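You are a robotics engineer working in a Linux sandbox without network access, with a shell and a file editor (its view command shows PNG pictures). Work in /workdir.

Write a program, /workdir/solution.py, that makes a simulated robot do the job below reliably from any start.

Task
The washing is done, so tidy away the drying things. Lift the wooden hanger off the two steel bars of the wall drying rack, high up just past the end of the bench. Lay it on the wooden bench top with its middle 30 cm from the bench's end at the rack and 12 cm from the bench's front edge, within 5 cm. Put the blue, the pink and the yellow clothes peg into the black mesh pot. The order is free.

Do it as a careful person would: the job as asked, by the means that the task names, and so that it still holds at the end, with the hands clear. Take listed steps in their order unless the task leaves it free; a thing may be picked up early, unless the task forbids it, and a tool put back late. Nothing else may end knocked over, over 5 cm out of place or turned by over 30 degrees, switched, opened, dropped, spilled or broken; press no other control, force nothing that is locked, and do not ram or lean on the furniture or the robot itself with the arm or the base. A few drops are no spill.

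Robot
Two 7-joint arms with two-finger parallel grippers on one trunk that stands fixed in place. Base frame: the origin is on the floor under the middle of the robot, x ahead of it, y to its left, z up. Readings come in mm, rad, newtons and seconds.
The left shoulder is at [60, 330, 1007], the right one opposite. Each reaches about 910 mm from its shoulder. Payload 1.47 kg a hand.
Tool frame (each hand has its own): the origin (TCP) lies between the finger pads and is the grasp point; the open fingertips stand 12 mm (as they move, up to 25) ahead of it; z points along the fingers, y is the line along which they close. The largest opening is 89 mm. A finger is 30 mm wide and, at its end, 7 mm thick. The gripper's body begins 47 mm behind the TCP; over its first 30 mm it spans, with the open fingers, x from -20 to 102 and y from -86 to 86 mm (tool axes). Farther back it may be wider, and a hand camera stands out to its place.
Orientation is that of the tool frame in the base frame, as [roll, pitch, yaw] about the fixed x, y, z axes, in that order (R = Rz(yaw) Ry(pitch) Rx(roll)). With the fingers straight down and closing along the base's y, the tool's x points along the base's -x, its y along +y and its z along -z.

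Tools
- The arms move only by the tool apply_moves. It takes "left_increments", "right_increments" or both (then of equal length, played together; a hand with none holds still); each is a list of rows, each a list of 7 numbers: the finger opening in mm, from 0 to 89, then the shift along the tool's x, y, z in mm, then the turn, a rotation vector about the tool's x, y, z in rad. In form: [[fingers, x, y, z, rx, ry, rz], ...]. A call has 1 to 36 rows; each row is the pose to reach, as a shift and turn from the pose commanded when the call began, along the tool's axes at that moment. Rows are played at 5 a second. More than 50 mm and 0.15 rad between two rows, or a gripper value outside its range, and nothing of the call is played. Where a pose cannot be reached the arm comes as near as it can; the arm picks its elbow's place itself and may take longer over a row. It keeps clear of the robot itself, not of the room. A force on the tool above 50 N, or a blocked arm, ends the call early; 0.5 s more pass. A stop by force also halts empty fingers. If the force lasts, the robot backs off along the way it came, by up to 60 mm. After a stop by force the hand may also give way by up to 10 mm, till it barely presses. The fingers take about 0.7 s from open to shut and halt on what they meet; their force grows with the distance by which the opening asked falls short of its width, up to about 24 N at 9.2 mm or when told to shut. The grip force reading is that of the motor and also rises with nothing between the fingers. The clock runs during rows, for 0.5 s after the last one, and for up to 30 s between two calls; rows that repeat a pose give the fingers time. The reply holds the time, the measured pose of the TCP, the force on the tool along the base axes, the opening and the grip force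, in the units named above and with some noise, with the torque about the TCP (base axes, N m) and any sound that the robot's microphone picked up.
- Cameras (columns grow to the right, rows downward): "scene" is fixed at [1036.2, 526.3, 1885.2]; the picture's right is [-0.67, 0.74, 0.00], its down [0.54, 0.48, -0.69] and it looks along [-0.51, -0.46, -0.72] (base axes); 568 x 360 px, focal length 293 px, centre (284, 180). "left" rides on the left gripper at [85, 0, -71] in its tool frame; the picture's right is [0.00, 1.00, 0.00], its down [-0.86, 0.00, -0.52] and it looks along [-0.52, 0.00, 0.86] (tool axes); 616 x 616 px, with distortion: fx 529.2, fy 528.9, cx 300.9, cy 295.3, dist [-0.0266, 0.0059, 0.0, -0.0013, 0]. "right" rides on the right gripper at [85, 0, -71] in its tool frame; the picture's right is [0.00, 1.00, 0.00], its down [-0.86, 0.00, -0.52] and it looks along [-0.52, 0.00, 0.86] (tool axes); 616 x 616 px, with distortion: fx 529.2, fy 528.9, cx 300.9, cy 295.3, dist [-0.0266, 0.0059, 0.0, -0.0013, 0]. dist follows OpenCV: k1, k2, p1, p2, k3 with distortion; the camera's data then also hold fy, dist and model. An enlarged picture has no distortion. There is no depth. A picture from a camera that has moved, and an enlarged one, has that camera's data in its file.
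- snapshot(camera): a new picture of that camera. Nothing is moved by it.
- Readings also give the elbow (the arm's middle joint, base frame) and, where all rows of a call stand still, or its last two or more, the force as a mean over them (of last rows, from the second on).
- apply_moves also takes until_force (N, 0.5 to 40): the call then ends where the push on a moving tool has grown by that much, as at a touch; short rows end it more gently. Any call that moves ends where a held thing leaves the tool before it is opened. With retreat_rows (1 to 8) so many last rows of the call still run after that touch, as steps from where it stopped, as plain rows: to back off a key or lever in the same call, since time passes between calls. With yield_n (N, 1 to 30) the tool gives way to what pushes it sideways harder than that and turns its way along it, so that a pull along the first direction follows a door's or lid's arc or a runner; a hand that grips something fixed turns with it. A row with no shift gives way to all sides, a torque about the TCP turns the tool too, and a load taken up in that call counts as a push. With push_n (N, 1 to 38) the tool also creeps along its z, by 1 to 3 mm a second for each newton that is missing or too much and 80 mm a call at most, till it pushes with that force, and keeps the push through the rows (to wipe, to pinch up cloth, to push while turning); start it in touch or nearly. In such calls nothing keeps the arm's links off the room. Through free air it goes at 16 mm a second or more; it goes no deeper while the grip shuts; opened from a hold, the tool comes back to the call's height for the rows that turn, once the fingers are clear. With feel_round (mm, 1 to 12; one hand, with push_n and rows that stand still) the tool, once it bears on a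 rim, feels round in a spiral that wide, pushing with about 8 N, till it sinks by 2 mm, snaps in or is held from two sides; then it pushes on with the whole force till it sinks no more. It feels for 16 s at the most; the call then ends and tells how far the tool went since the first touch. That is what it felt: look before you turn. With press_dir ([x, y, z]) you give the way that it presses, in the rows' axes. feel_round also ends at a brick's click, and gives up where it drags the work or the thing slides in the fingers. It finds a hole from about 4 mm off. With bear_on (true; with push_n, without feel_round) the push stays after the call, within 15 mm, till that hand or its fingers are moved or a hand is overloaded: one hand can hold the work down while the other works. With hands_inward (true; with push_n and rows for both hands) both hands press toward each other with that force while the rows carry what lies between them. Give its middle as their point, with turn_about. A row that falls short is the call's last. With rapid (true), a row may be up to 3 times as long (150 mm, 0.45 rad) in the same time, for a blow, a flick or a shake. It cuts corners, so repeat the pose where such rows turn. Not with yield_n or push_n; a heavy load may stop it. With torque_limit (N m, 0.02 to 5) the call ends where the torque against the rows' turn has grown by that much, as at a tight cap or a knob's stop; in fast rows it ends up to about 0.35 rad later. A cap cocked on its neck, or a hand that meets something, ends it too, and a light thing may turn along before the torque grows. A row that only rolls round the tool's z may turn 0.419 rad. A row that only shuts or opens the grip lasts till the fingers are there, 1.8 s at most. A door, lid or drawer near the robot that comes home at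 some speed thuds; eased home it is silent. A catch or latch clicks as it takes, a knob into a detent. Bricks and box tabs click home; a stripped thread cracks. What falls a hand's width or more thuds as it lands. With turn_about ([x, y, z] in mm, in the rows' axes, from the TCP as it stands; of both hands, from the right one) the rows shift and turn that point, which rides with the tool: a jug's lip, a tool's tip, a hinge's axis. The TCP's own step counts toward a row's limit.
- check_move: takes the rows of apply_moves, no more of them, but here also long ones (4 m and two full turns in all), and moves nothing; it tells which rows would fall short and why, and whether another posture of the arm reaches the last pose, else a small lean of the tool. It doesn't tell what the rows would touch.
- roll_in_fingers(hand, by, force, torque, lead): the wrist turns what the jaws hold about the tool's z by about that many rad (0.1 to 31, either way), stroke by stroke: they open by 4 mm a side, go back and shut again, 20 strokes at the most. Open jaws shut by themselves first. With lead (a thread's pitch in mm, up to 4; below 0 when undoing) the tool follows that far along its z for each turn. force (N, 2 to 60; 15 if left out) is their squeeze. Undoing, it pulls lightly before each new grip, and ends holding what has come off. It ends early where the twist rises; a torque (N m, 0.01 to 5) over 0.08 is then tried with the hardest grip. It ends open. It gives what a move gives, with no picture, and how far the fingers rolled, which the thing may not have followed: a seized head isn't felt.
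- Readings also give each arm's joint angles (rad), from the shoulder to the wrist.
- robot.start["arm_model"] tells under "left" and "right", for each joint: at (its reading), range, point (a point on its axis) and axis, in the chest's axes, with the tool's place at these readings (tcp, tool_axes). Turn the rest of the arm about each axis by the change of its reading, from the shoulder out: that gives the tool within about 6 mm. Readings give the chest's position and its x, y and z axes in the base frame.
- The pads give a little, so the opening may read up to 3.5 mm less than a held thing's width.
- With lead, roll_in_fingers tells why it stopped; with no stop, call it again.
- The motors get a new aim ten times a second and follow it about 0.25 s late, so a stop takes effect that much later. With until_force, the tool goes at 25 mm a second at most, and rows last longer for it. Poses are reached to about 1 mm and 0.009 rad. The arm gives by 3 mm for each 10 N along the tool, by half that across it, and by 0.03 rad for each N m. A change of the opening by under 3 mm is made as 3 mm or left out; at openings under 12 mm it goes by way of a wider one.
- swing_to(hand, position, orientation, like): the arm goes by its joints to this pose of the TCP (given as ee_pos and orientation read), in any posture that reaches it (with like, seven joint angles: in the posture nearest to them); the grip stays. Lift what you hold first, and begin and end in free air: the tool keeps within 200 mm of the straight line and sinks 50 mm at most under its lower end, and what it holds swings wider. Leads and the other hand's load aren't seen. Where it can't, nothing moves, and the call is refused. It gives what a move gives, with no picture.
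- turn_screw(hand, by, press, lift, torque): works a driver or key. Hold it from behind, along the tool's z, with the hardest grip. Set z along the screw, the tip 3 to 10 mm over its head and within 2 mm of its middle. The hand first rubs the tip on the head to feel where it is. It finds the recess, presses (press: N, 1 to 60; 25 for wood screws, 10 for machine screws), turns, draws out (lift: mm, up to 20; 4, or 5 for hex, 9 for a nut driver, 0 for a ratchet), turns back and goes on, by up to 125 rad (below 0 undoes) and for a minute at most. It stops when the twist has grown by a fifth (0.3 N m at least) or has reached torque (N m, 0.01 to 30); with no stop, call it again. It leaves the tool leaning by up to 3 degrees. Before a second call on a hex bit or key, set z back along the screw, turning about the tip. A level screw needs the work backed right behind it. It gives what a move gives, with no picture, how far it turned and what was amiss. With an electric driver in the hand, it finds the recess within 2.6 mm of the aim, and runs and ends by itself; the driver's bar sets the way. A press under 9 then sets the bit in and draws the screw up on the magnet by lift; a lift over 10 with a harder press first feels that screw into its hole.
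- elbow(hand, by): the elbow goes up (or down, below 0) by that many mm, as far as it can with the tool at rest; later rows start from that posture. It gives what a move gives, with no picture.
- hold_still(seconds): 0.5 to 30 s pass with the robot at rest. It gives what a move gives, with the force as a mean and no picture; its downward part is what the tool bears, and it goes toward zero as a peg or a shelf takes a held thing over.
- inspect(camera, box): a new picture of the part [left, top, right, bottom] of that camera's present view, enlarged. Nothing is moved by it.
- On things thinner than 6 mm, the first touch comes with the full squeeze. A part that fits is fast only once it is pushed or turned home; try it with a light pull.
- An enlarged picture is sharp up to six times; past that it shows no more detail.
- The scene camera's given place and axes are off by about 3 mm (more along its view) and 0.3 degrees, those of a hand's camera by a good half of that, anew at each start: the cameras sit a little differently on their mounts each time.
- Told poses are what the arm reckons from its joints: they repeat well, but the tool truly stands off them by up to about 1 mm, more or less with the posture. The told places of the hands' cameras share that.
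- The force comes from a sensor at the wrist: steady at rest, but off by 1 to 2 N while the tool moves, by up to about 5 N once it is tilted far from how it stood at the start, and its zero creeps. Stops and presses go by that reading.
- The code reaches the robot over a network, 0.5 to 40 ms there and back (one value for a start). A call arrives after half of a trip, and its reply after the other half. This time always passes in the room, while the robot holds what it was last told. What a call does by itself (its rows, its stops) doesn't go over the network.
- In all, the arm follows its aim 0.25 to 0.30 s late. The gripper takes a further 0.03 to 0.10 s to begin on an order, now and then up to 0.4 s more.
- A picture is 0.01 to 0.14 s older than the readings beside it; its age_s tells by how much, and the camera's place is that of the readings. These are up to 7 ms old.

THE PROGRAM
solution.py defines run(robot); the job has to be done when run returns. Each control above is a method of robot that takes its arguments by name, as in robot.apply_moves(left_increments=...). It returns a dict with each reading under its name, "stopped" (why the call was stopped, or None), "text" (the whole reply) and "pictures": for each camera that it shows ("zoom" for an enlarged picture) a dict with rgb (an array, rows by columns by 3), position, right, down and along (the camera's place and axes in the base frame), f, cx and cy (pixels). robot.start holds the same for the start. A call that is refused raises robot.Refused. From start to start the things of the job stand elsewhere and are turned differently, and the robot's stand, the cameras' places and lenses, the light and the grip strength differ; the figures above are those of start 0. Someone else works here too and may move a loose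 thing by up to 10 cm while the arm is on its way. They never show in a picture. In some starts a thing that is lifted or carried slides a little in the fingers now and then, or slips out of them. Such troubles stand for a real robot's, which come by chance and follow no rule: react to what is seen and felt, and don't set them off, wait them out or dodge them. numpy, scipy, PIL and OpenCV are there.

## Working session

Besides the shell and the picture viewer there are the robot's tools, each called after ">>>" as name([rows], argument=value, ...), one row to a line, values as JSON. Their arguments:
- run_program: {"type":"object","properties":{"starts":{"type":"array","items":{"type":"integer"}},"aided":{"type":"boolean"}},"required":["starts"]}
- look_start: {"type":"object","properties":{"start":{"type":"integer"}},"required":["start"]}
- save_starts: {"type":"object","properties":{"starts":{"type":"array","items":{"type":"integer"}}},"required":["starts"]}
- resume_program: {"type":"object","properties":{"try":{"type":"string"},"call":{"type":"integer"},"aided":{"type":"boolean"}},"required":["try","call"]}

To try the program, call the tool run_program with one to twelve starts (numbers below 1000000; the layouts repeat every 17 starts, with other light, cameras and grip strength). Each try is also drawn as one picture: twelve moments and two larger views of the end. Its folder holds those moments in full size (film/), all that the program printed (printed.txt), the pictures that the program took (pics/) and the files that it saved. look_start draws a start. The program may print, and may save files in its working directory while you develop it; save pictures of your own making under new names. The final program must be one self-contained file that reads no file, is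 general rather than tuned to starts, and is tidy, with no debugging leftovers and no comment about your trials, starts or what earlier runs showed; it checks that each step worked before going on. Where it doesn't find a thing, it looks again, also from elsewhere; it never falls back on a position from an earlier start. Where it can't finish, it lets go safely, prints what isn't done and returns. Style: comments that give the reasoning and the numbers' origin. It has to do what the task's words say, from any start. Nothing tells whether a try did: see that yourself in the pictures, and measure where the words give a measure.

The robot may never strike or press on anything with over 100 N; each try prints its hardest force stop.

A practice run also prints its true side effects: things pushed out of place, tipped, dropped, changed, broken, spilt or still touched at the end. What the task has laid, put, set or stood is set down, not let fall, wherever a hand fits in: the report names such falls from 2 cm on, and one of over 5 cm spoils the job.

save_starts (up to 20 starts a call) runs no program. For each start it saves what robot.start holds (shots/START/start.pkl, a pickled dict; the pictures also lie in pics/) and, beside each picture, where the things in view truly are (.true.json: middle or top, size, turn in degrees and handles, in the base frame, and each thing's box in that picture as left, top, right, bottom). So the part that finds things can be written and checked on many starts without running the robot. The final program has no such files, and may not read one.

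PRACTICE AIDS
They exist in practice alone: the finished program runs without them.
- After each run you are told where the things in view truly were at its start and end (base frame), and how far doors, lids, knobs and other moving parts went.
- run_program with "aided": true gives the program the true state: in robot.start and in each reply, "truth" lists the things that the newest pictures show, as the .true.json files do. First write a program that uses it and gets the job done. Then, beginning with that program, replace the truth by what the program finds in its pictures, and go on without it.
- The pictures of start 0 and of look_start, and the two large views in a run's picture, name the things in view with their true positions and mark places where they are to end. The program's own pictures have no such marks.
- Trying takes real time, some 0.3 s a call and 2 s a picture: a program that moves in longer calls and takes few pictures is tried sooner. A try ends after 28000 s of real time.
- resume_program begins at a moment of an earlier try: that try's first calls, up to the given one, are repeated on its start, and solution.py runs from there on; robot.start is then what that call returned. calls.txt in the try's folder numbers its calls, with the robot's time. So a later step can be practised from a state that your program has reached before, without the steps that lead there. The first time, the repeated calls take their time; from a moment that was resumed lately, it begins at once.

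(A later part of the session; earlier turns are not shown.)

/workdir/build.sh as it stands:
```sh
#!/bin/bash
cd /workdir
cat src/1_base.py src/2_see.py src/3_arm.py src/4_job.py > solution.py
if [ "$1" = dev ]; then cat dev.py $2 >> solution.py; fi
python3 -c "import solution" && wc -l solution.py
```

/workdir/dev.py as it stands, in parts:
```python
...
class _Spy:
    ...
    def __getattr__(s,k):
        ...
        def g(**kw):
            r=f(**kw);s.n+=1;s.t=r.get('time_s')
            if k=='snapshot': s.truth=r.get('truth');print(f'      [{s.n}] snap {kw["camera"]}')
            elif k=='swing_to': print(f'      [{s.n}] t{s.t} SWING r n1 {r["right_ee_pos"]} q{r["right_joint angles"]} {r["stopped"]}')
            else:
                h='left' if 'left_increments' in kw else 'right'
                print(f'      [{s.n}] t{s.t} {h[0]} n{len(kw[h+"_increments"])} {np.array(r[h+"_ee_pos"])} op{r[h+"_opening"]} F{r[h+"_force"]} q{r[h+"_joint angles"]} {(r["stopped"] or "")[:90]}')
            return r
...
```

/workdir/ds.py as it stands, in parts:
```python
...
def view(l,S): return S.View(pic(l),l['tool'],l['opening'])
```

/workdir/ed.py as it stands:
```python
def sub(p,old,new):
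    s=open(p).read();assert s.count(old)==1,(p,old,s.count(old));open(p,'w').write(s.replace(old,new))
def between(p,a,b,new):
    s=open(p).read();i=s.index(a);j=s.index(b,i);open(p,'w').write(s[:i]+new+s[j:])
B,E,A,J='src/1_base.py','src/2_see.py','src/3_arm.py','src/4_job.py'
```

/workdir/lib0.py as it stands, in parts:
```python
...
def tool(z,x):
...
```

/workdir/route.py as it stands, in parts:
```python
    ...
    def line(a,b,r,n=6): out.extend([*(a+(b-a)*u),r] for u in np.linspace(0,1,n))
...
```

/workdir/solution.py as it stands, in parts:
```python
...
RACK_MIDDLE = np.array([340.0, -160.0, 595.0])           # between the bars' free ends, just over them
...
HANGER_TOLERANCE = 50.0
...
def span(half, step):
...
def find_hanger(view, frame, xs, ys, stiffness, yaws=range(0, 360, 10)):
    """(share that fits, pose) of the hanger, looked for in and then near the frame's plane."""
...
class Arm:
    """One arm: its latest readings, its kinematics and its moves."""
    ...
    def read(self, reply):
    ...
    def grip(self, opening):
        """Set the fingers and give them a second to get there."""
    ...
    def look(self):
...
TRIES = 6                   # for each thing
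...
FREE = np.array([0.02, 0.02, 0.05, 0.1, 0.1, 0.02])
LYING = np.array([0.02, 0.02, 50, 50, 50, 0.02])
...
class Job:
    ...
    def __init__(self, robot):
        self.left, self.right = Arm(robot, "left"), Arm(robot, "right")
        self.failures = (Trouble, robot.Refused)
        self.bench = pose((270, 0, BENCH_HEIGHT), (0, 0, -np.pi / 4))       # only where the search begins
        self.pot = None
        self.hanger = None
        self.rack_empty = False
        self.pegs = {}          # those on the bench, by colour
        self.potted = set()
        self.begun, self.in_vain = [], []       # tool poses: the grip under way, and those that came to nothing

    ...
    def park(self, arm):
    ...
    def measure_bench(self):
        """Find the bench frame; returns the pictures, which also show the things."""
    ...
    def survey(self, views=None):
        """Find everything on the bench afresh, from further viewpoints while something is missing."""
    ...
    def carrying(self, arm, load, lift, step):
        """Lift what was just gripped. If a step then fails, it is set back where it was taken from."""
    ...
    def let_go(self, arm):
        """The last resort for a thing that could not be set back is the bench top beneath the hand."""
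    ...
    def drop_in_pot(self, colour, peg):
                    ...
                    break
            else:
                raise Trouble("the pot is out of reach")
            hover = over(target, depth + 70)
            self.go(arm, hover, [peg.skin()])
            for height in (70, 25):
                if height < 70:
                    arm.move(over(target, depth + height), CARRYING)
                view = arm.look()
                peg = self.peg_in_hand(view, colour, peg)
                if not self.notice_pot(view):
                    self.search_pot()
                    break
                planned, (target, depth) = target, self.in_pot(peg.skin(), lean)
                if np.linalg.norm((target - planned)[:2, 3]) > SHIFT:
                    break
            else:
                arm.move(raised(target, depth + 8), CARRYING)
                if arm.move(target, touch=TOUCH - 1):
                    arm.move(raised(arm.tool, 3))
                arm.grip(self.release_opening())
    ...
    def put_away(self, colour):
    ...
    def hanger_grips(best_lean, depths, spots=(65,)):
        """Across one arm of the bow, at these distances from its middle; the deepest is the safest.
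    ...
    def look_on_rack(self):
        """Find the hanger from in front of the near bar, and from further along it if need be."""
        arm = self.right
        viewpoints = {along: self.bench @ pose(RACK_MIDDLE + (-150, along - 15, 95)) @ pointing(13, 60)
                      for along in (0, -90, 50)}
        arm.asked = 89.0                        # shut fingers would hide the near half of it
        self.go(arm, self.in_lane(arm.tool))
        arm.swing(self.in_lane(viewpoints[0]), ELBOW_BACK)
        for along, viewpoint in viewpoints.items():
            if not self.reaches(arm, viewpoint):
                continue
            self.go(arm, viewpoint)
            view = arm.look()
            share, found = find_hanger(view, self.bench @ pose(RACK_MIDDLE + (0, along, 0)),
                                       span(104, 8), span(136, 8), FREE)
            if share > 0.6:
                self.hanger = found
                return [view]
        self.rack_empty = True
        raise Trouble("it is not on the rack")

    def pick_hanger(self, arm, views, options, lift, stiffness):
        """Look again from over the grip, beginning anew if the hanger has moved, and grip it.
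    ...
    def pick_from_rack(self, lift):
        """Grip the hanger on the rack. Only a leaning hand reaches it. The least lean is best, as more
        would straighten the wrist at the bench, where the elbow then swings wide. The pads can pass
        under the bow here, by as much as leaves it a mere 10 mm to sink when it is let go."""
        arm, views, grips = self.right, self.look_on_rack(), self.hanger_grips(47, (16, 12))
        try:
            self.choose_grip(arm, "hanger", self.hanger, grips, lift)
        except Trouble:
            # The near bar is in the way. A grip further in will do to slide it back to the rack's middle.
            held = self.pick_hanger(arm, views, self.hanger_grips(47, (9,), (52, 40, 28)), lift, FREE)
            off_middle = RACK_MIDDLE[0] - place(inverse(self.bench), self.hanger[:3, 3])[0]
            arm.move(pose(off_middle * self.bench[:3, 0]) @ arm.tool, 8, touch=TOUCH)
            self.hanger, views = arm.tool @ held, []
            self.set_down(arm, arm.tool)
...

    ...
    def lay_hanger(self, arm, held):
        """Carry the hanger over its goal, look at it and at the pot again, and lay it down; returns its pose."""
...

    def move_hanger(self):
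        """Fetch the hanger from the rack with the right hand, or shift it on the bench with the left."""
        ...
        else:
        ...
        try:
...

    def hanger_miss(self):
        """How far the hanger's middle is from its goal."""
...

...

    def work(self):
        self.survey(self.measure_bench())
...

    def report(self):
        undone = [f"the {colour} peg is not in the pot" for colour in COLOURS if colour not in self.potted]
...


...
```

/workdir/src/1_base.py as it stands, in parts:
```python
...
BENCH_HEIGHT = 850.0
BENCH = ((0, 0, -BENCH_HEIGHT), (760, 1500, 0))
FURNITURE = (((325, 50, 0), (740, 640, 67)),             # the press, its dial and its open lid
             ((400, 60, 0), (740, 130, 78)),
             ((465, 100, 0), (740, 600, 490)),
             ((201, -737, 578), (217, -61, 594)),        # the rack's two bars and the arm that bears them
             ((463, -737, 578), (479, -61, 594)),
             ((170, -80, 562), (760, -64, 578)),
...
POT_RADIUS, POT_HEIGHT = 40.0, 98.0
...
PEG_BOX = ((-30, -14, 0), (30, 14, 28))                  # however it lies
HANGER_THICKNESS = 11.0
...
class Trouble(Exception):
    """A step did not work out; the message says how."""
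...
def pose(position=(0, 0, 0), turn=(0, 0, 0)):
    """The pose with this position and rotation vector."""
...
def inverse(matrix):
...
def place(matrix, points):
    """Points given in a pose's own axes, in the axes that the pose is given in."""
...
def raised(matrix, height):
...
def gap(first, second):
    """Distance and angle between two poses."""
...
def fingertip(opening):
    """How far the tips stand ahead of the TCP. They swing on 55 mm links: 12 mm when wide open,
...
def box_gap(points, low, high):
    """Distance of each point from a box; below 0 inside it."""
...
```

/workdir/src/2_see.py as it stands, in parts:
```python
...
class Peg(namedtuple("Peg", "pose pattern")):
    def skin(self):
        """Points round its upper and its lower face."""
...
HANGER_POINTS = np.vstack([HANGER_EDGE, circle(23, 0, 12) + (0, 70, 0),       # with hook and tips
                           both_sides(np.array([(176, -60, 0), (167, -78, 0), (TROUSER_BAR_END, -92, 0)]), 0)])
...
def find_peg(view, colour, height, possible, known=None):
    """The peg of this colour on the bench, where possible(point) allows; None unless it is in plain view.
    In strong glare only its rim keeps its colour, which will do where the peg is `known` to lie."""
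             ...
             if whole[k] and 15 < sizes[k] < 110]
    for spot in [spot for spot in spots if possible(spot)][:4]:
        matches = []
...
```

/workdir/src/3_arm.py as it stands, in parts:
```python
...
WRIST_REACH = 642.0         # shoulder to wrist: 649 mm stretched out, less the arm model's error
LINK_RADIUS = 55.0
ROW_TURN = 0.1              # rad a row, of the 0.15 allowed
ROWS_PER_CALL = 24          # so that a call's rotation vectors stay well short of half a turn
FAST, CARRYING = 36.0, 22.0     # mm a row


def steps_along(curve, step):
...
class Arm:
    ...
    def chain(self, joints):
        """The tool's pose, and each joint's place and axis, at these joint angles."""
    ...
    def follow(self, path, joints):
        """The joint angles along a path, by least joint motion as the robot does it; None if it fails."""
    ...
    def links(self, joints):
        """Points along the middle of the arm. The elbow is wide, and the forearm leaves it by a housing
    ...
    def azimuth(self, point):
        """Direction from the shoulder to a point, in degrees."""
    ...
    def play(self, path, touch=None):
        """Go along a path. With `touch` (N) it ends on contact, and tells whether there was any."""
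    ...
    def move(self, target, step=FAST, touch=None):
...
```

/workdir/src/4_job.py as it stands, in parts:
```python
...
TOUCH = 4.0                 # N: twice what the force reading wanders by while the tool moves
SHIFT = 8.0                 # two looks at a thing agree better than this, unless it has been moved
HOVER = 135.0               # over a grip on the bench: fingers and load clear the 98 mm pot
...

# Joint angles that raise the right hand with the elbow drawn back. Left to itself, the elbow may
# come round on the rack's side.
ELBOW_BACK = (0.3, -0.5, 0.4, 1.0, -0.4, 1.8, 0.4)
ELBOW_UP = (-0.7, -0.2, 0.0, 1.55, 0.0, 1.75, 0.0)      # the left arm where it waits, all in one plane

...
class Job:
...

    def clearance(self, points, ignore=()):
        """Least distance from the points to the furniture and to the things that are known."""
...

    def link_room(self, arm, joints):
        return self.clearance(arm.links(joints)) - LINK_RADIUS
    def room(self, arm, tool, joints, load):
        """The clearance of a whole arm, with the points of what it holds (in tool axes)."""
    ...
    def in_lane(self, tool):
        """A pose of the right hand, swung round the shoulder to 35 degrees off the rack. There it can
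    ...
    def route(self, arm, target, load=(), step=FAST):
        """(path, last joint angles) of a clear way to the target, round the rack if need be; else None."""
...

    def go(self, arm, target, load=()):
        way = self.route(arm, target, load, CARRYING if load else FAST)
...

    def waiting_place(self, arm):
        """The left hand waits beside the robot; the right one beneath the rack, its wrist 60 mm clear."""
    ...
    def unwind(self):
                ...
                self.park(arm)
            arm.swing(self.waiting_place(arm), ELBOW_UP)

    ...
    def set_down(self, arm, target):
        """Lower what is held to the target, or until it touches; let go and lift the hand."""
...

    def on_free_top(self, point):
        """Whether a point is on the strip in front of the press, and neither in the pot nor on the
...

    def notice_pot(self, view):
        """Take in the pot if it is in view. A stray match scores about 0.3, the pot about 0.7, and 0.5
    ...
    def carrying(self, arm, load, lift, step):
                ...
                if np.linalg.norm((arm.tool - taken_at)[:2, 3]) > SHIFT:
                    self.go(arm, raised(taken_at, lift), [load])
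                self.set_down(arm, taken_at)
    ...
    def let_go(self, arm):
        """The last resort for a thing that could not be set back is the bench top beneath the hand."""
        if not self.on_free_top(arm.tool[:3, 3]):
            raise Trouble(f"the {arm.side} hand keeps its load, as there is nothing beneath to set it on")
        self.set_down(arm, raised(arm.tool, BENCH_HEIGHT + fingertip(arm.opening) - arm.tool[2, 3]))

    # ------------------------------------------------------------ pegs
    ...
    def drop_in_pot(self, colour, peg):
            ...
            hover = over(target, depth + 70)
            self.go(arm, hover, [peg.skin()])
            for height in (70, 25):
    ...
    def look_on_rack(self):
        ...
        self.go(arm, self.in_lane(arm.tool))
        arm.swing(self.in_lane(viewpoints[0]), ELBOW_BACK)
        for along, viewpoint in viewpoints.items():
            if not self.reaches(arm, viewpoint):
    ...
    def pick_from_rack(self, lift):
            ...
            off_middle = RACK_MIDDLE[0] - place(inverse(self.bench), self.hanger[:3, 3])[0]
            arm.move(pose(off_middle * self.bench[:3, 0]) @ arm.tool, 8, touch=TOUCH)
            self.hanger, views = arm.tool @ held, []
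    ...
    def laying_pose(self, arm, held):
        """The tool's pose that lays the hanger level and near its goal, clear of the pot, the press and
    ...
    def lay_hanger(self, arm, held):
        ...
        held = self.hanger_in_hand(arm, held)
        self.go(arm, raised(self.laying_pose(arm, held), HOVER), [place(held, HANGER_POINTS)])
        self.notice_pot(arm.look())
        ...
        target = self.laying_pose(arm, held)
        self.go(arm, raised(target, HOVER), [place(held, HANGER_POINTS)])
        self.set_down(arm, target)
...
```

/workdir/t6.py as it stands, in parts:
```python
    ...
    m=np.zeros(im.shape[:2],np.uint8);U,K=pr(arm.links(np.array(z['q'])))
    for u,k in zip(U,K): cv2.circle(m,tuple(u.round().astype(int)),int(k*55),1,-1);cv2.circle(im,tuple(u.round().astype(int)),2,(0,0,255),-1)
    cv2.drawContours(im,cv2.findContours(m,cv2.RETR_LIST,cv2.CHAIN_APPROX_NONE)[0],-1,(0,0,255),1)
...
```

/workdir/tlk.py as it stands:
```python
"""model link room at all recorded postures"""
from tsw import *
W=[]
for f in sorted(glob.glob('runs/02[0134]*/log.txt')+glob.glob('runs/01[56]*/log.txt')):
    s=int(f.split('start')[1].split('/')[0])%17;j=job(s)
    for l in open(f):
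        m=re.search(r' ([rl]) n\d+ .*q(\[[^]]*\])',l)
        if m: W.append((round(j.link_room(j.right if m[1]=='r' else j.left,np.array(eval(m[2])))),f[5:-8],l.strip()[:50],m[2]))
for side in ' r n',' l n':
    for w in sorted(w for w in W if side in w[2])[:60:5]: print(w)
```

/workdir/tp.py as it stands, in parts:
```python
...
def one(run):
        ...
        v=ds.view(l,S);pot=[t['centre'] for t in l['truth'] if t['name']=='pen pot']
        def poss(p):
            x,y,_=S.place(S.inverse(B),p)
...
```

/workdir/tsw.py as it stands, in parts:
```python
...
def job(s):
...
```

View /workdir/pics/m.png

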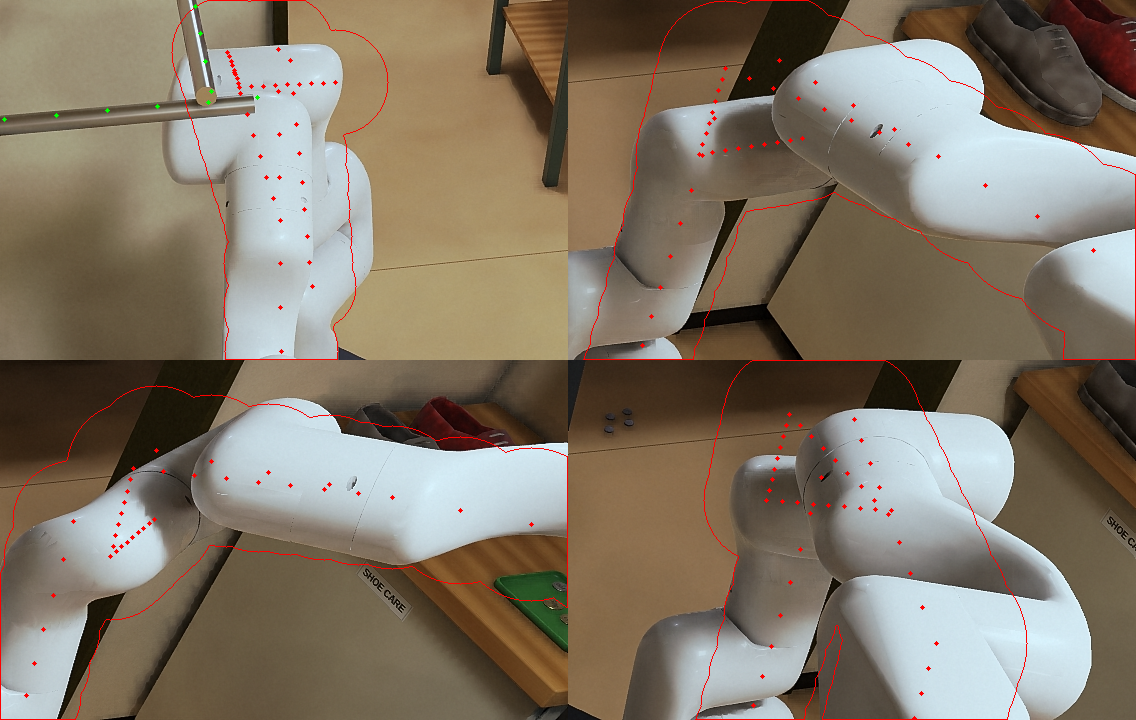

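```bash
cd /workdir && python3 - <<'E'
from ed import *
between(A,'    def links(self, joints):','    def azimuth(self','''    def links(self, joints):
        """Points along the middle of the arm's parts. Behind the forearm and at the wrist, housings stand
        out along the joints' axes, to the arm's outer side; their places were measured in pictures."""
        _, points, axes = self.chain(joints)
        shoulder, upper, elbow, wrist, flange = points[[1, 2, 3, 4, 6]]
        out, wrist_out = 68 * np.sign(shoulder[1]) * axes[[3, 5]]
        bend = wrist + axes[4] * ((elbow - wrist) @ axes[4])
        ahead = 0.2 * (wrist - bend)
        lines = ((shoulder, upper), (elbow - 0.6 * out, elbow + out), (elbow + out, bend + out + ahead),
                 (bend + out, bend + out + ahead), (bend, wrist), (wrist - 2 * ahead, wrist + wrist_out),
                 (wrist, flange))
        return np.vstack([np.linspace(*line, 9) for line in lines])

''')
E
sed -i 's/int(k\*55)/int(k*45)/' t6.py; python3 t6.py; python3 - <<'E'
from tsw import *
j=job(13)
for a in (j.left,j.right):
    _,P,A=a.chain(np.array(ELBOW_UP));print(A.round(2))
E
```

```text
r [1.644, -0.087, -1.063, 2.232, 1.271, 0.506, -1.733] (360, 568, 3) px/mm 0.99 15
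l0 [-0.752, -0.173, -0.124, 1.546, -0.021, 1.763, 0.017] (360, 568, 3) px/mm 1.33 362
l1 [-0.74, -0.234, -0.7, 1.543, -0.154, 1.778, 0.145] (360, 568, 3) px/mm 1.24 362
l2 [-0.808, -0.183, 0.426, 1.538, 0.079, 1.775, -0.072] (360, 568, 3) px/mm 1.34 362
[[ 0.    0.   -1.  ]
 [-0.64  0.76  0.  ]
 [ 0.15  0.13 -0.98]
 [-0.64  0.76 -0.  ]
 [-0.75 -0.63 -0.22]
 [-0.64  0.76 -0.  ]
 [-0.03 -0.03  1.  ]]
[[ 0.    0.    1.  ]
 [ 0.64  0.76  0.  ]
 [-0.15  0.13  0.98]
 [ 0.64  0.76  0.  ]
 [ 0.75 -0.63  0.22]
 [ 0.64  0.76  0.  ]
 [ 0.03 -0.03 -1.  ]]
```

View /workdir/pics/m.png

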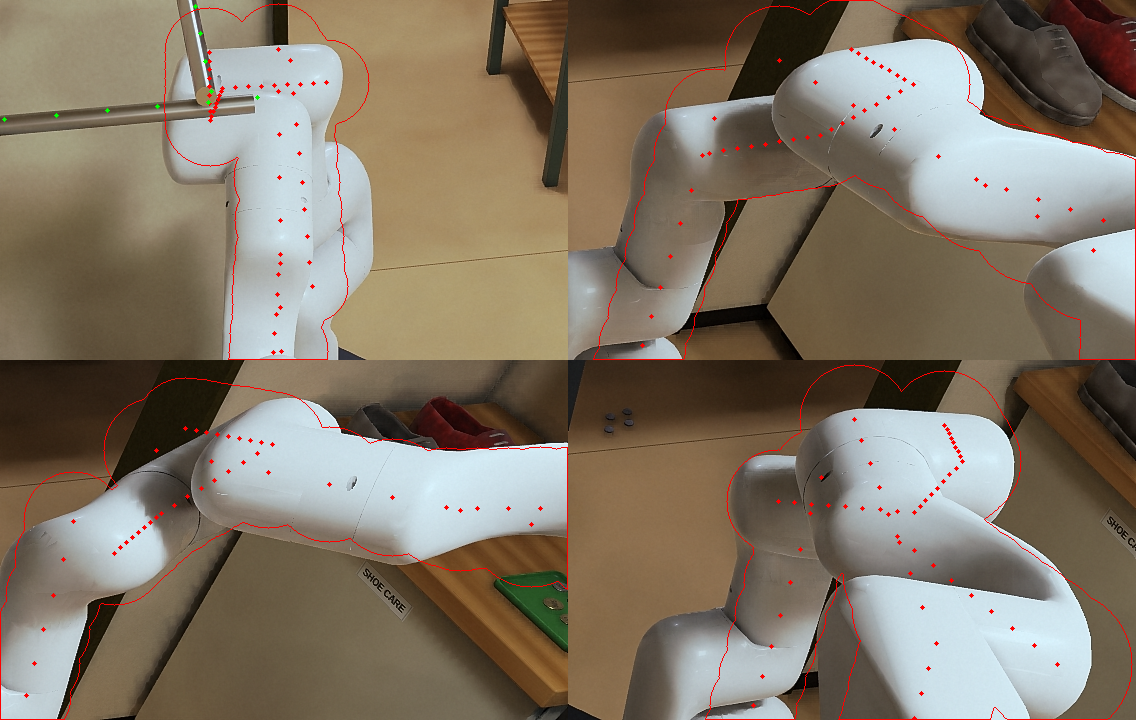

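```bash
cd /workdir && python3 - <<'E'
from ed import *
between(A,'        bend = wrist + axes[4]','        return np.vstack([np.linspace(*line, 9)','''        forearm = axes[4] * ((elbow - wrist) @ axes[4])         # backward from the wrist; it passes above the elbow
        housing = wrist + 0.77 * forearm + out
        lines = ((shoulder, upper), (elbow - 0.6 * out, elbow + out), (elbow + out, housing),
                 (housing, wrist + 0.85 * forearm), (wrist + 0.85 * forearm, wrist),
                 (wrist + 0.4 * forearm, wrist + 0.8 * wrist_out), (wrist, flange))
''')
E
python3 t6.py; python3 tsw.py; python3 tlk.py
```

```text
r [1.644, -0.087, -1.063, 2.232, 1.271, 0.506, -1.733] (360, 568, 3) px/mm 0.99 55
l0 [-0.752, -0.173, -0.124, 1.546, -0.021, 1.763, 0.017] (360, 568, 3) px/mm 1.34 362
l1 [-0.74, -0.234, -0.7, 1.543, -0.154, 1.778, 0.145] (360, 568, 3) px/mm 1.25 362
l2 [-0.808, -0.183, 0.426, 1.538, 0.079, 1.775, -0.072] (360, 568, 3) px/mm 1.34 362
7007 [  -1.   49. 1047.] at stop -1.3698159021166418
14 [234. -36.   0.] [ 0.17 -0.53  0.72] [ 0.44 -0.67  0.37] [  98.  121. 1046.]
16 [269. -71.   0.] [-1.64  0.43  2.66] [ 0.5  -0.64  0.29] [  49.  150. 1027.]
3 [269.   0.   0.] [ 0.2  -0.55  0.73] [ 0.33 -0.57  0.54] [ 108.  141. 1047.]
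4 [269.   0.   0.] [ 0.57 -0.42  0.46] [ 0.34 -0.58  0.52] [  81.  117. 1045.]
4 [269.   0.   0.] [ 0.77 -0.39  0.3 ] [ 0.31 -0.58  0.52] [  62.  103. 1045.]
5 [305.  35.   0.] [ 0.21 -0.55  0.74] [ 0.09 -0.49  0.74] [ 126.  155. 1045.]
10 [269.   0.   0.] [ 0.2  -0.54  0.73] [ 0.47 -0.53  0.56] [  87.  151. 1044.]
16 [269. -71.   0.] [-1.66  0.42  2.67] [ 0.49 -0.64  0.3 ] [  49.  151. 1029.]
1 [305.  35.   0.] [ 0.21 -0.55  0.74] [-0.02 -0.53  0.71] [ 135.  146. 1045.]
1 [305.  35.   0.] [ 0.57 -0.44  0.48] [-0.02 -0.54  0.7 ] [  89.  120. 1046.]
5 [305.  35.   0.] [ 0.23 -0.54  0.74] [ 0.06 -0.51  0.73] [ 132.  155. 1045.]
7 [234. -36.   0.] [ 0.16 -0.54  0.72] [ 0.45 -0.68  0.35] [  96.  118. 1047.]
(27, '021_start5002', '[129] t280.1 r n14 [ 431.2 -330.1 1044.4] op0.0 F[', '[0.248, -0.37, -0.209, 2.176, -0.073, 1.333, 0.068]')
(27, '024_start6005', '[90] t189.6 r n16 [ 430.8 -329.8 1044.1] op45.2 F[', '[0.272, -0.379, -0.229, 2.183, -0.086, 1.328, 0.079]')
(28, '015_start2007', '[92] t184.8 r n18 [ 430.7 -329.7 1044.1] op45.2 F[', '[0.183, -0.37, -0.154, 2.182, -0.056, 1.33, 0.052]')
(28, '021_start5002', '[159] t352.5 r n14 [ 429.2 -330.2 1044.2] op0.0 F[', '[0.246, -0.384, -0.206, 2.189, -0.077, 1.326, 0.073]')
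(29, '016_start3000', '[90] t183.4 r n18 [ 430.1 -330.2 1045. ] op45.1 F[', '[0.401, -0.393, -0.335, 2.18, -0.127, 1.339, 0.119]')
(29, '020_start5005', '[108] t213.8 r n18 [ 430.4 -330.1 1045.4] op45.2 F', '[0.415, -0.394, -0.344, 2.178, -0.136, 1.34, 0.129]')
(30, '015_start2001', '[92] t191.8 r n18 [ 429.4 -329.4 1045. ] op45.2 F[', '[0.452, -0.407, -0.374, 2.185, -0.15, 1.339, 0.143]')
(30, '016_start3014', '[91] t188.6 r n18 [ 429.7 -330.2 1045. ] op45.2 F[', '[0.084, -0.377, -0.07, 2.19, -0.028, 1.321, 0.028]')
(31, '015_start2004', '[91] t184.7 r n18 [ 430.2 -329.9 1045.3] op45.2 F[', '[0.611, -0.431, -0.501, 2.178, -0.206, 1.351, 0.192]')
(31, '020_start5011', '[90] t186.6 r n18 [ 430.2 -330.5 1044.5] op45.6 F[', '[0.559, -0.422, -0.463, 2.183, -0.19, 1.342, 0.175]')
(36, '015_start2004', '[82] t163.1 r n24 [ 284.4   -0.1 1325.2] op29.3 F[', '[0.77, -0.628, 0.147, 1.881, 0.033, 1.131, -0.061]')
(41, '020_start5004', '[83] t163.7 r n24 [ 278.   -41.  1316.6] op29.7 F[', '[0.749, -0.77, 0.086, 2.005, 0.12, 1.124, -0.199]')
(86, '015_start2008', '[65] t130.7 l n5 [722.7 154.5 880.9] op19.4 F[1.4,', '[0.487, 0.538, -0.298, 1.913, -0.522, -0.01, 0.745]')
(87, '016_start3011', '[55] t112.9 l n3 [720.2 150.6 880.9] op43.5 F[-0.7', '[0.515, 0.536, -0.321, 1.922, -0.506, -0.021, 0.74]')
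(88, '016_start3011', '[56] t114.8 l n5 [720.4 150.4 881.2] op19.2 F[-0.4', '[0.508, 0.534, -0.311, 1.918, -0.504, -0.007, 0.733]')
(89, '021_start5008', '[37] t77.1 l n5 [603.7 220.9 880.8] op19.1 F[0.2, ', '[-0.117, 0.225, 0.194, 2.183, 1.173, 0.572, -1.908]')
(101, '021_start5003', '[55] t112.8 l n3 [783.5 234.9 895.7] op77.3 F[0.8,', '[-0.103, 0.639, 0.281, 1.667, 0.588, 0.202, -0.963]')
(103, '016_start3002', '[35] t74.9 l n3 [605.6 218.9 895.5] op44.0 F[-0.1,', '[-0.089, 0.204, 0.155, 2.164, 1.117, 0.616, -1.843]')
(107, '016_start3012', '[38] t76.5 l n5 [512.3 -54.6 876.9] op23.9 F[0.2, ', '[0.759, 0.499, -0.07, 1.63, 0.045, 1.012, 0.131]')
(109, '021_start5018', '[36] t75.3 l n3 [509.1 -54.6 877.1] op44.0 F[0.3, ', '[0.796, 0.492, -0.11, 1.644, 0.07, 1.009, 0.124]')
(117, '024_start6004', '[36] t75.0 l n3 [511.4 -56.7 892.4] op43.5 F[-0.1,', '[0.796, 0.487, -0.106, 1.604, 0.058, 1.056, 0.131]')
(118, '024_start6008', '[17] t41.8 l n3 [570.1  23.9 876.5] op44.5 F[0.1, ', '[0.607, 0.504, -0.082, 1.625, 0.049, 1.014, -0.407]')
(120, '015_start2005', '[28] t57.8 l n5 [574.  -77.8 880.3] op23.5 F[0.0, ', '[1.154, 0.644, -0.628, 1.595, 0.578, 0.831, -0.579]')
(120, '020_start4009', '[55] t109.9 l n3 [701.6 140.2 880.2] op44.4 F[-0.3', '[-0.01, 0.749, 0.337, 1.29, 0.012, 1.063, -1.292]')
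```

View /workdir/pics/m.png

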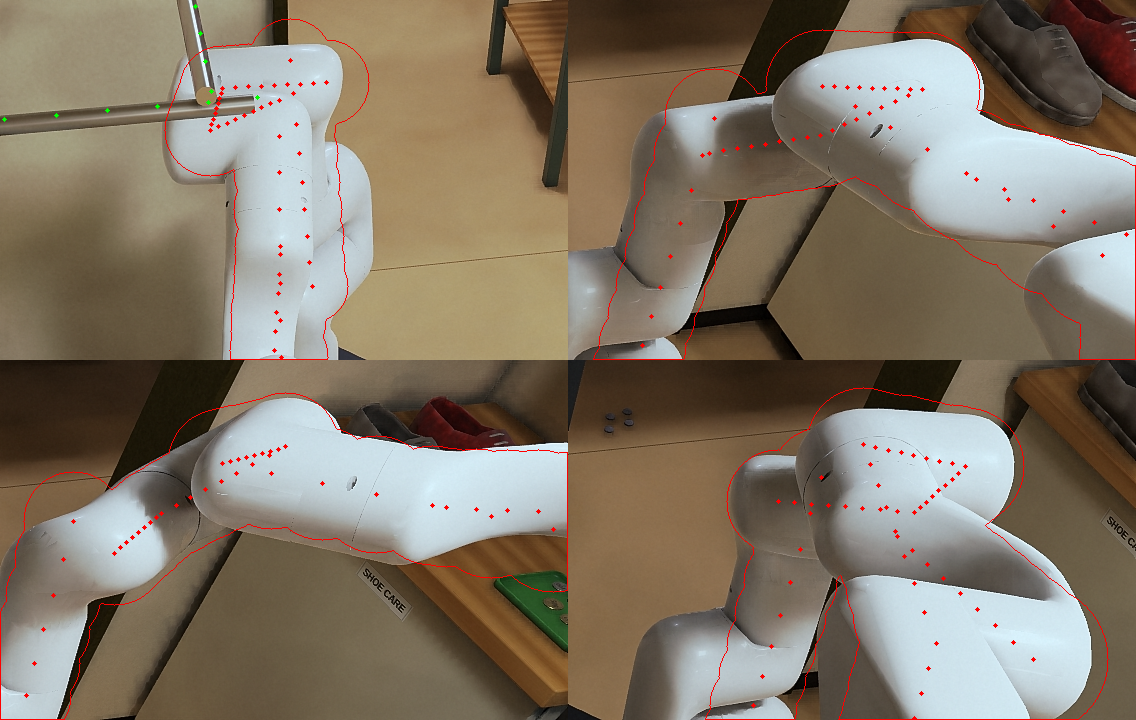

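```bash
cd /workdir && python3 - <<'E'
from ed import *
sub(A,"LINK_RADIUS = 55.0\n","LINK_RADIUS = 60.0          # the tubes have 45 mm; the rest takes in the housings' corners\n")
sub(A,"FAST, CARRYING = 36.0, 22.0     # mm a row\n","FAST, CARRYING = 36.0, 22.0     # mm a row\nGENTLE = 10.0               # with the hanger, whose far end swings round twice as fast as the hand\n")

sub(J,'''# Joint angles that raise the right hand with the elbow drawn back. Left to itself, the elbow may
# come round on the rack's side.
ELBOW_BACK = (0.3, -0.5, 0.4, 1.0, -0.4, 1.8, 0.4)
''','''# Joint angles of the right arm with its elbow drawn back, below and above the rack's level. Left to
# itself, the elbow creeps round to the rack's side.
BACK_LOW = (0.2, -0.55, 0.7, 2.2, 0.35, 1.4, -0.3)
BACK_HIGH = (0.3, -0.5, 0.4, 1.0, -0.4, 1.8, 0.4)
''')
between(J,'    def clearance(self','    def link_room(','''    def pot_gap(self, points):
        """Distance of each point from the pot; below 0 inside it."""
        if self.pot is None:
            return np.full(len(points), np.inf)
        offsets = points - self.pot[:3, 3]
        section = np.column_stack([np.linalg.norm(offsets[:, :2], axis=1), offsets[:, 2]])
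        return box_gap(section, (-POT_RADIUS, 0), (POT_RADIUS, POT_HEIGHT))

    def clearance(self, points, ignore=()):
        """Least distance from the points to the furniture and to the things that are known."""
        local = place(inverse(self.bench), points)
        gaps = [("furniture", box_gap(local, *box)) for box in FURNITURE]
        gaps += [("bench", box_gap(local, *BENCH)), ("pot", self.pot_gap(points))]
        gaps += [(colour, box_gap(place(inverse(peg.pose), points), *PEG_BOX)) for colour, peg in self.pegs.items()]
        if self.hanger is not None and "hanger" not in ignore:
            gaps.append(("hanger", cdist(points, place(self.hanger, HANGER_POINTS)) - HANGER_THICKNESS / 2))
        return min(distances.min() for name, distances in gaps if name not in ignore)

''')
between(J,'    def go(self','    def waiting_place(','''    def go(self, arm, target, load=(), step=FAST):
        way = self.route(arm, target, load, step)
        if way is None:
            raise Trouble(f"the {arm.side} arm has no clear way")
        arm.play(way[0])

    def swing(self, arm, target, like):
        """Change the empty arm's posture, if it has room all the way. The joints turn evenly together."""
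        end = arm.follow([target], np.array(like))
        if end is None or gap(arm.tool, target)[0] < SHIFT and np.abs(end[0] - arm.joints).max() < 0.25:
            return
        needed = min(20, self.room(arm, arm.tool, arm.joints, ()) - 5)
        if all(self.room(arm, arm.chain(joints)[0], joints, ()) > needed
               for joints in np.linspace(arm.joints, end[0], 30)):
            arm.swing(target, end[0])

''')
sub(J,'            arm.swing(self.waiting_place(arm), ELBOW_UP)','            self.swing(arm, self.waiting_place(arm), ELBOW_UP)')
sub(J,"self.go(arm, raised(taken_at, lift), [load])","self.go(arm, raised(taken_at, lift), [load], step)")
sub(J,"self.go(arm, hover, [peg.skin()])","self.go(arm, hover, [peg.skin()], CARRYING)")
sub(J,"self.go(arm, raised(self.laying_pose(arm, held), HOVER), [place(held, HANGER_POINTS)])","self.go(arm, raised(self.laying_pose(arm, held), HOVER), [place(held, HANGER_POINTS)], GENTLE)")
sub(J,"self.go(arm, raised(target, HOVER), [place(held, HANGER_POINTS)])","self.go(arm, raised(target, HOVER), [place(held, HANGER_POINTS)], GENTLE)")
sub(J,"arm.move(pose(off_middle * self.bench[:3, 0]) @ arm.tool, 8, touch=TOUCH)","arm.move(pose(off_middle * self.bench[:3, 0]) @ arm.tool, GENTLE, touch=TOUCH)")
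sub(J,'''        arm.swing(self.in_lane(viewpoints[0]), ELBOW_BACK)
''','''        self.swing(arm, arm.tool, BACK_LOW)
        self.swing(arm, self.in_lane(viewpoints[0]), BACK_HIGH)
''')
between(J,'    def on_free_top(','    def notice_pot(','''    def on_free_top(self, point, eye):
        """Whether a point is on the strip in front of the press, not on the hanger, whose gloss can look
        pink, and not seen through the pot. The margin at the edges is small, as the floor looks yellow."""
        x, y, _ = place(inverse(self.bench), point)
        in_pot = self.pot_gap(np.linspace(point, eye, 60)).min() < 0
        on_hanger = self.hanger is not None and cdist([point], place(self.hanger, HANGER_POINTS)).min() < 22
        return -10 < x < 325 and -10 < y < 900 and not in_pot and not on_hanger

''')
sub(E,"if possible(spot)][:4]","if possible(spot, view.position)][:4]")
sub(E,'''    """The peg of this colour on the bench, where possible(point) allows; None unless it is in plain view.''','''    """The peg of this colour on the bench, where possible(point, eye) allows; None unless it is in plain view.''')
sub(J,'''        if not self.on_free_top(arm.tool[:3, 3]):
            raise Trouble(f"the {arm.side} hand keeps its load, as there is nothing beneath to set it on")
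        self.set_down(arm, raised(arm.tool, BENCH_HEIGHT + fingertip(arm.opening) - arm.tool[2, 3]))
''','''        beneath = raised(arm.tool, BENCH_HEIGHT + fingertip(arm.opening) - arm.tool[2, 3])
        if not self.on_free_top(beneath[:3, 3], arm.tool[:3, 3]):
            raise Trouble(f"the {arm.side} hand keeps its load, as there is nothing beneath to set it on")
        self.set_down(arm, beneath)
''')
E
grep -n "look_down(point, 450)" -B6 -A4 src/4_job.py; sed -n '/def look_on_rack/,$p' src/4_job.py | head -10
```

```text
407-        raise Trouble("the pot keeps changing its place")
408-
409-    def search_pot(self):
410-        """Look for the pot from higher up, the peg still in hand."""
411-        last = self.pot[:3, 3]
412-        for point in (last, *place(self.bench, [(120, y, 0) for y in (550, 350, 150)])):
413:            if self.notice_pot(self.look_down(point, 450)):
414-                return
415-        raise Trouble("the pot was not found")
416-
417-    def put_away(self, colour):
    def look_on_rack(self):
        """Find the hanger from in front of the near bar, and from further along it if need be."""
        arm = self.right
        viewpoints = {along: self.bench @ pose(RACK_MIDDLE + (-150, along - 15, 95)) @ pointing(13, 60)
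                      for along in (0, -90, 50)}
        arm.asked = 89.0                        # shut fingers would hide the near half of it
        self.go(arm, self.in_lane(arm.tool))
        self.swing(arm, arm.tool, BACK_LOW)
        self.swing(arm, self.in_lane(viewpoints[0]), BACK_HIGH)
        for along, viewpoint in viewpoints.items():
```

```bash
cd /workdir && python3 - <<'E'
from ed import *
sub(J,'''        self.rack_empty = False
''','''        self.rack_empty = 0     # how often the rack was left or found without the hanger
''')
sub(J,'''        self.rack_empty = True
        raise Trouble("it is not on the rack")
''','''        self.rack_empty += 1
        raise Trouble("it is not on the rack")
''')
sub(J,'''        self.rack_empty = True
        return target @ held
''','''        self.rack_empty += 1
        return target @ held
''')
sub(J,'''                                       span(104, 8), span(136, 8), FREE)''','''                                       span(136, 8), span(136, 8), FREE)''')
sub(J,'''            view = arm.look()
            share, found = find_hanger(view, self.hanger, span(112, 8), span(112, 8), stiffness, span(40, 8))
            if share < 0.6:
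                raise Trouble("it is no longer where it was seen")
''','''            view = arm.look()
            found = find_hanger_near(view, self.hanger, stiffness)
            if found is None:
                raise Trouble("it is no longer where it was seen")
''')
s=open(E).read().rstrip('\n')+'''


def find_hanger_near(view, expected, stiffness):
    """The hanger's pose, if it shows within 11 cm and 40 degrees of the expected one; else None."""
    share, found = find_hanger(view, expected, span(112, 8), span(112, 8), stiffness, span(40, 8))
    return found if share > 0.6 else None


''';open(E,'w').write(s)
sub(J,'''        arm, views, grips = self.right, self.look_on_rack(), self.hanger_grips(47, (16, 12))
''','''        arm, grips = self.right, self.hanger_grips(47, (16, 12))
        views = self.look_on_rack() if self.hanger is None else []
''')
between(J,'    def move_hanger(self):','    def hanger_miss(self):','''    def caught_by_rack(self, arm, held):
        """The pose of a hanger that has just slipped, if it fell back on the rack; else None. It is looked
        for before the arm moves off, as it may now jut out into the arm's way."""
        fall = (arm.tool @ held)[2, 3] - BENCH_HEIGHT - RACK_MIDDLE[2]
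        if fall < 0:
            return None
        arm.grip(54)
        return find_hanger_near(arm.look(), raised(arm.tool @ held, -fall), FREE)

    def move_hanger(self):
        """Fetch the hanger from the rack with the right hand, or shift it on the bench with the left."""
        if self.hanger is None or self.hanger_on_rack():
            arm, lift = self.right, 40          # the rack is too high for more
            self.park(self.left)
            held = self.pick_from_rack(lift)
        else:
            # On the bench the tips go to within 1 mm of the top, as the flanks are rounded.
            arm, lift = self.left, HOVER
            held = self.pick_hanger(arm, [], self.hanger_grips(0, (4.5,)), lift, LYING)
        last_place, self.hanger = self.hanger, None     # in the hand it is no obstacle
        try:
            with self.carrying(arm, place(held, HANGER_POINTS), lift, GENTLE):
                last_place = self.lay_hanger(arm, held)
        except Slipped:
            last_place = self.caught_by_rack(arm, held)
            raise
        finally:
            self.hanger = last_place

    def hanger_on_rack(self):
        return self.hanger is not None and self.hanger[2, 3] > BENCH_HEIGHT + HOVER

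''')
between(J,'    def work(self):','    def report(self):','''    def due(self, tries):
        """What is still to be tried: the pegs, or else the hanger, unless three searches have not found it."""
        pegs = [colour for colour in self.pegs if self.pot is not None and tries[colour] < TRIES]
        lost = self.hanger is None and self.rack_empty >= 3
        # 15 of the 50 mm are kept back for the errors in measuring the bench and the hanger.
        if pegs or lost or tries["hanger"] >= TRIES or self.hanger_miss() < HANGER_TOLERANCE - 15:
            return pegs
        return ["hanger"]

    def work(self):
        self.survey(self.measure_bench())
        tries = Counter()
        while due := self.due(tries):
            thing = min(due, key=tries.__getitem__)
            tries[thing] += 1
            try:
                if thing != "hanger":
                    self.put_away(thing)
                    continue
                self.move_hanger()
            except self.failures as trouble:
                print(f"The {thing}{'' if thing == 'hanger' else ' peg'}: {trouble}.")
                self.begun, self.in_vain = [], self.in_vain + self.begun
                for arm in filter(Arm.holding, (self.left, self.right)):
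                    self.let_go(arm)
                if isinstance(trouble, Slipped) and self.hanger_on_rack():
                    continue                    # the right hand is over it and takes it again
            self.survey()

''')
# dev: log touches told in the reply text
sub('dev.py',"            if k=='snapshot': s.truth","            for line in (r.get('text') or '').splitlines():\n                if any(w in line for w in ('leant','hardest','struck','touch')) and 'stopped' not in line: print('NOTE',s.n,line[:150])\n                elif 'heard' in line: print('     ',line)\n            if k=='snapshot': s.truth")
sub('dev.py',"print(f'      [{s.n}] t{s.t} SWING r n1 {r[\"right_ee_pos\"]} q{r[\"right_joint angles\"]} {r[\"stopped\"]}')","h=kw['hand'];print(f'      [{s.n}] t{s.t} SWING {h[0]} n1 {r[h+\"_ee_pos\"]} q{r[h+\"_joint angles\"]} like{np.round(kw[\"like\"],2).tolist()} {r[\"stopped\"]}')")
E
sed -i 's/def poss(p):/def poss(p,eye=None):/' tp.py
./build.sh; awk 'length>120{print FILENAME": "FNR": "length}' solution.py; cat tmc2.py; cat tlay.py | head -40
```

```text
1290 solution.py
import re,sys
ARGS=sys.argv[1:];sys.argv=sys.argv[:1]
exec(open('dry.py').read().split("if __name__")[0])
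from multiprocessing import Pool
cv2.setNumThreads(1)
LOG={int(f.split('start')[1].split('/')[0])%17:f for f in sorted(glob.glob('runs/01[256]_start*/log.txt')+glob.glob('runs/020_start*/log.txt'))}
def trial(c):
    s,d,a,yaw=c;t0=time.time()
    j=mk(s);T=truth(s);Rt=j.right
    j.bench=pose(corner(s)+850*UP+(3,-3,0),(0,0,-np.pi/4))
    j.pot=pose([t for t in T if t['name']=='pen pot'][0]['centre'][:2]+[850])
    Rt.joints=np.array(eval(re.search(r'SWING.*\n.* q(\[.*?\])',open(LOG[s]).read().split('>> move_hanger')[1])[1]));Rt.tool=Rt.chain(Rt.joints)[0]
    H=j.hanger=pose(corner(s)+850*UP,(0,0,-np.pi/4))@pose((d,a,594),(0,0,np.radians(yaw)))@pose(turn=(np.radians(-9.7 if a<-135 else -3),0,0))
    pre=''
    try: g=j.choose_grip(Rt,'hanger',H,j.hanger_grips(47,(16,12)),40)
    except Trouble:
      try:
        g=j.choose_grip(Rt,'hanger',H,j.hanger_grips(47,(9,),(52,40,28)),40);t=H@g.pose;Rt.asked=54;j.go(Rt,raised(t,40));Rt.move(t)
        pre=f's{-place(g.pose,(-15,0,25))[0]:.0f}/{np.degrees(np.arccos(-g.pose[2,2])):.0f} '
        sh=pose((340-place(inverse(j.bench),H[:3,3])[0])*j.bench[:3,0]);Rt.move(sh@t);H=j.hanger=sh@H;Rt.move(raised(Rt.tool,35));pre+=f'r{reach(Rt)} '
        g=j.choose_grip(Rt,'hanger',H,j.hanger_grips(47,(16,12)),40)
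      except Trouble: return pre+'NONE'
    t=H@g.pose;Rt.asked=54;j.go(Rt,raised(t,40));Rt.move(t);Rt.asked=0;Rt.move(raised(t,40));j.hanger=None
    held=inverse(g.pose);lean=np.degrees(np.arccos(-g.pose[2,2]));c=place(g.pose,(-15,0,25))
    try: lp=j.laying_pose(Rt,held);ok=f' y{np.degrees(heading(inverse(j.bench)@lp@held)):<3.0f}'
    except Trouble: ok='!'
    return pre+f'{-c[0]:2.0f}/{-c[2]:2.0f}/{lean:2.0f}{ok}'
if __name__=='__main__':
    P=Pool(2);D=(285,300,315,335,375)
    for s in map(int,ARGS[0].split(',')):
        for a,yaw in eval(ARGS[1]):
            print(f'{s:2d} a{a:4d} y{yaw:3d}','|'.join(P.map(trial,[(s,d,a,yaw) for d in D],1)),flush=True)
import re,glob,pickle,numpy as np,sys
np.set_printoptions(precision=2,suppress=True,linewidth=200)
from solution import *
from cstat import corner
class R: 
    class Refused(Exception): pass
R.start=pickle.load(open('runs/019_start4009/state.pkl','rb'))
j=Job(R);a=j.right
TOWEL=np.array([[248.0, -648.0, 1209.0], [90.0, -796.0, 1207.0], [125.0, -840.0, 1280.0], [276.0, -681.0, 1279.0]])
tw=place(inverse(pose((234,-36,850),(0,0,-np.pi/4))),TOWEL)
if len(sys.argv)>2: print('towel in bench frame',tw)
for f in sorted(glob.glob(sys.argv[1]+'_start*/log.txt')):
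    s=int(f.split('start')[1].split('/')[0]);j.bench=pose(corner(s%17)+850*UP,(0,0,-np.pi/4))
    txt=open(f).read()
    if '>> set_down' not in txt: continue
    pre,post=txt[txt.index('>> move_hanger'):].split('>> set_down')[:2]
    Q=lambda t:[np.array(eval(g)) for g in re.findall(r' r n\d+ .* op.* q(\[.*?\])',t)]
    qs=Q(pre);qe=Q(post)[0]
    k=[i for i,g in enumerate(re.findall(r' r n\d+ .* op([\d.]+)',pre)) if float(g)<40][1]
    a.joints=qs[k];a.tool=a.chain(qs[k])[0];a.opening=30
    way=j.route(a,a.chain(qs[-1])[0],step=CARRYING)
    pe=a.follow(straight(a.chain(qs[-1])[0],a.chain(qe)[0],FAST),way[1])[-1]
    L=place(inverse(j.bench),a.links(qe))
    lean=re.search(r'choose_grip hanger.*rot\[180. -(\d+)',pre)[1]
    print(f[5:8],f'{s%17:2d}',lean,'real',qe,'pred',pe[[0,1,2,5]],'elbow off',round(np.linalg.norm(a.chain(pe)[1][3]-a.chain(qe)[1][3])),'towel',round(box_gap(L,(440,-700,350),(500,-420,600)).min()-55),'room',round(j.link_room(a,qe)))
```

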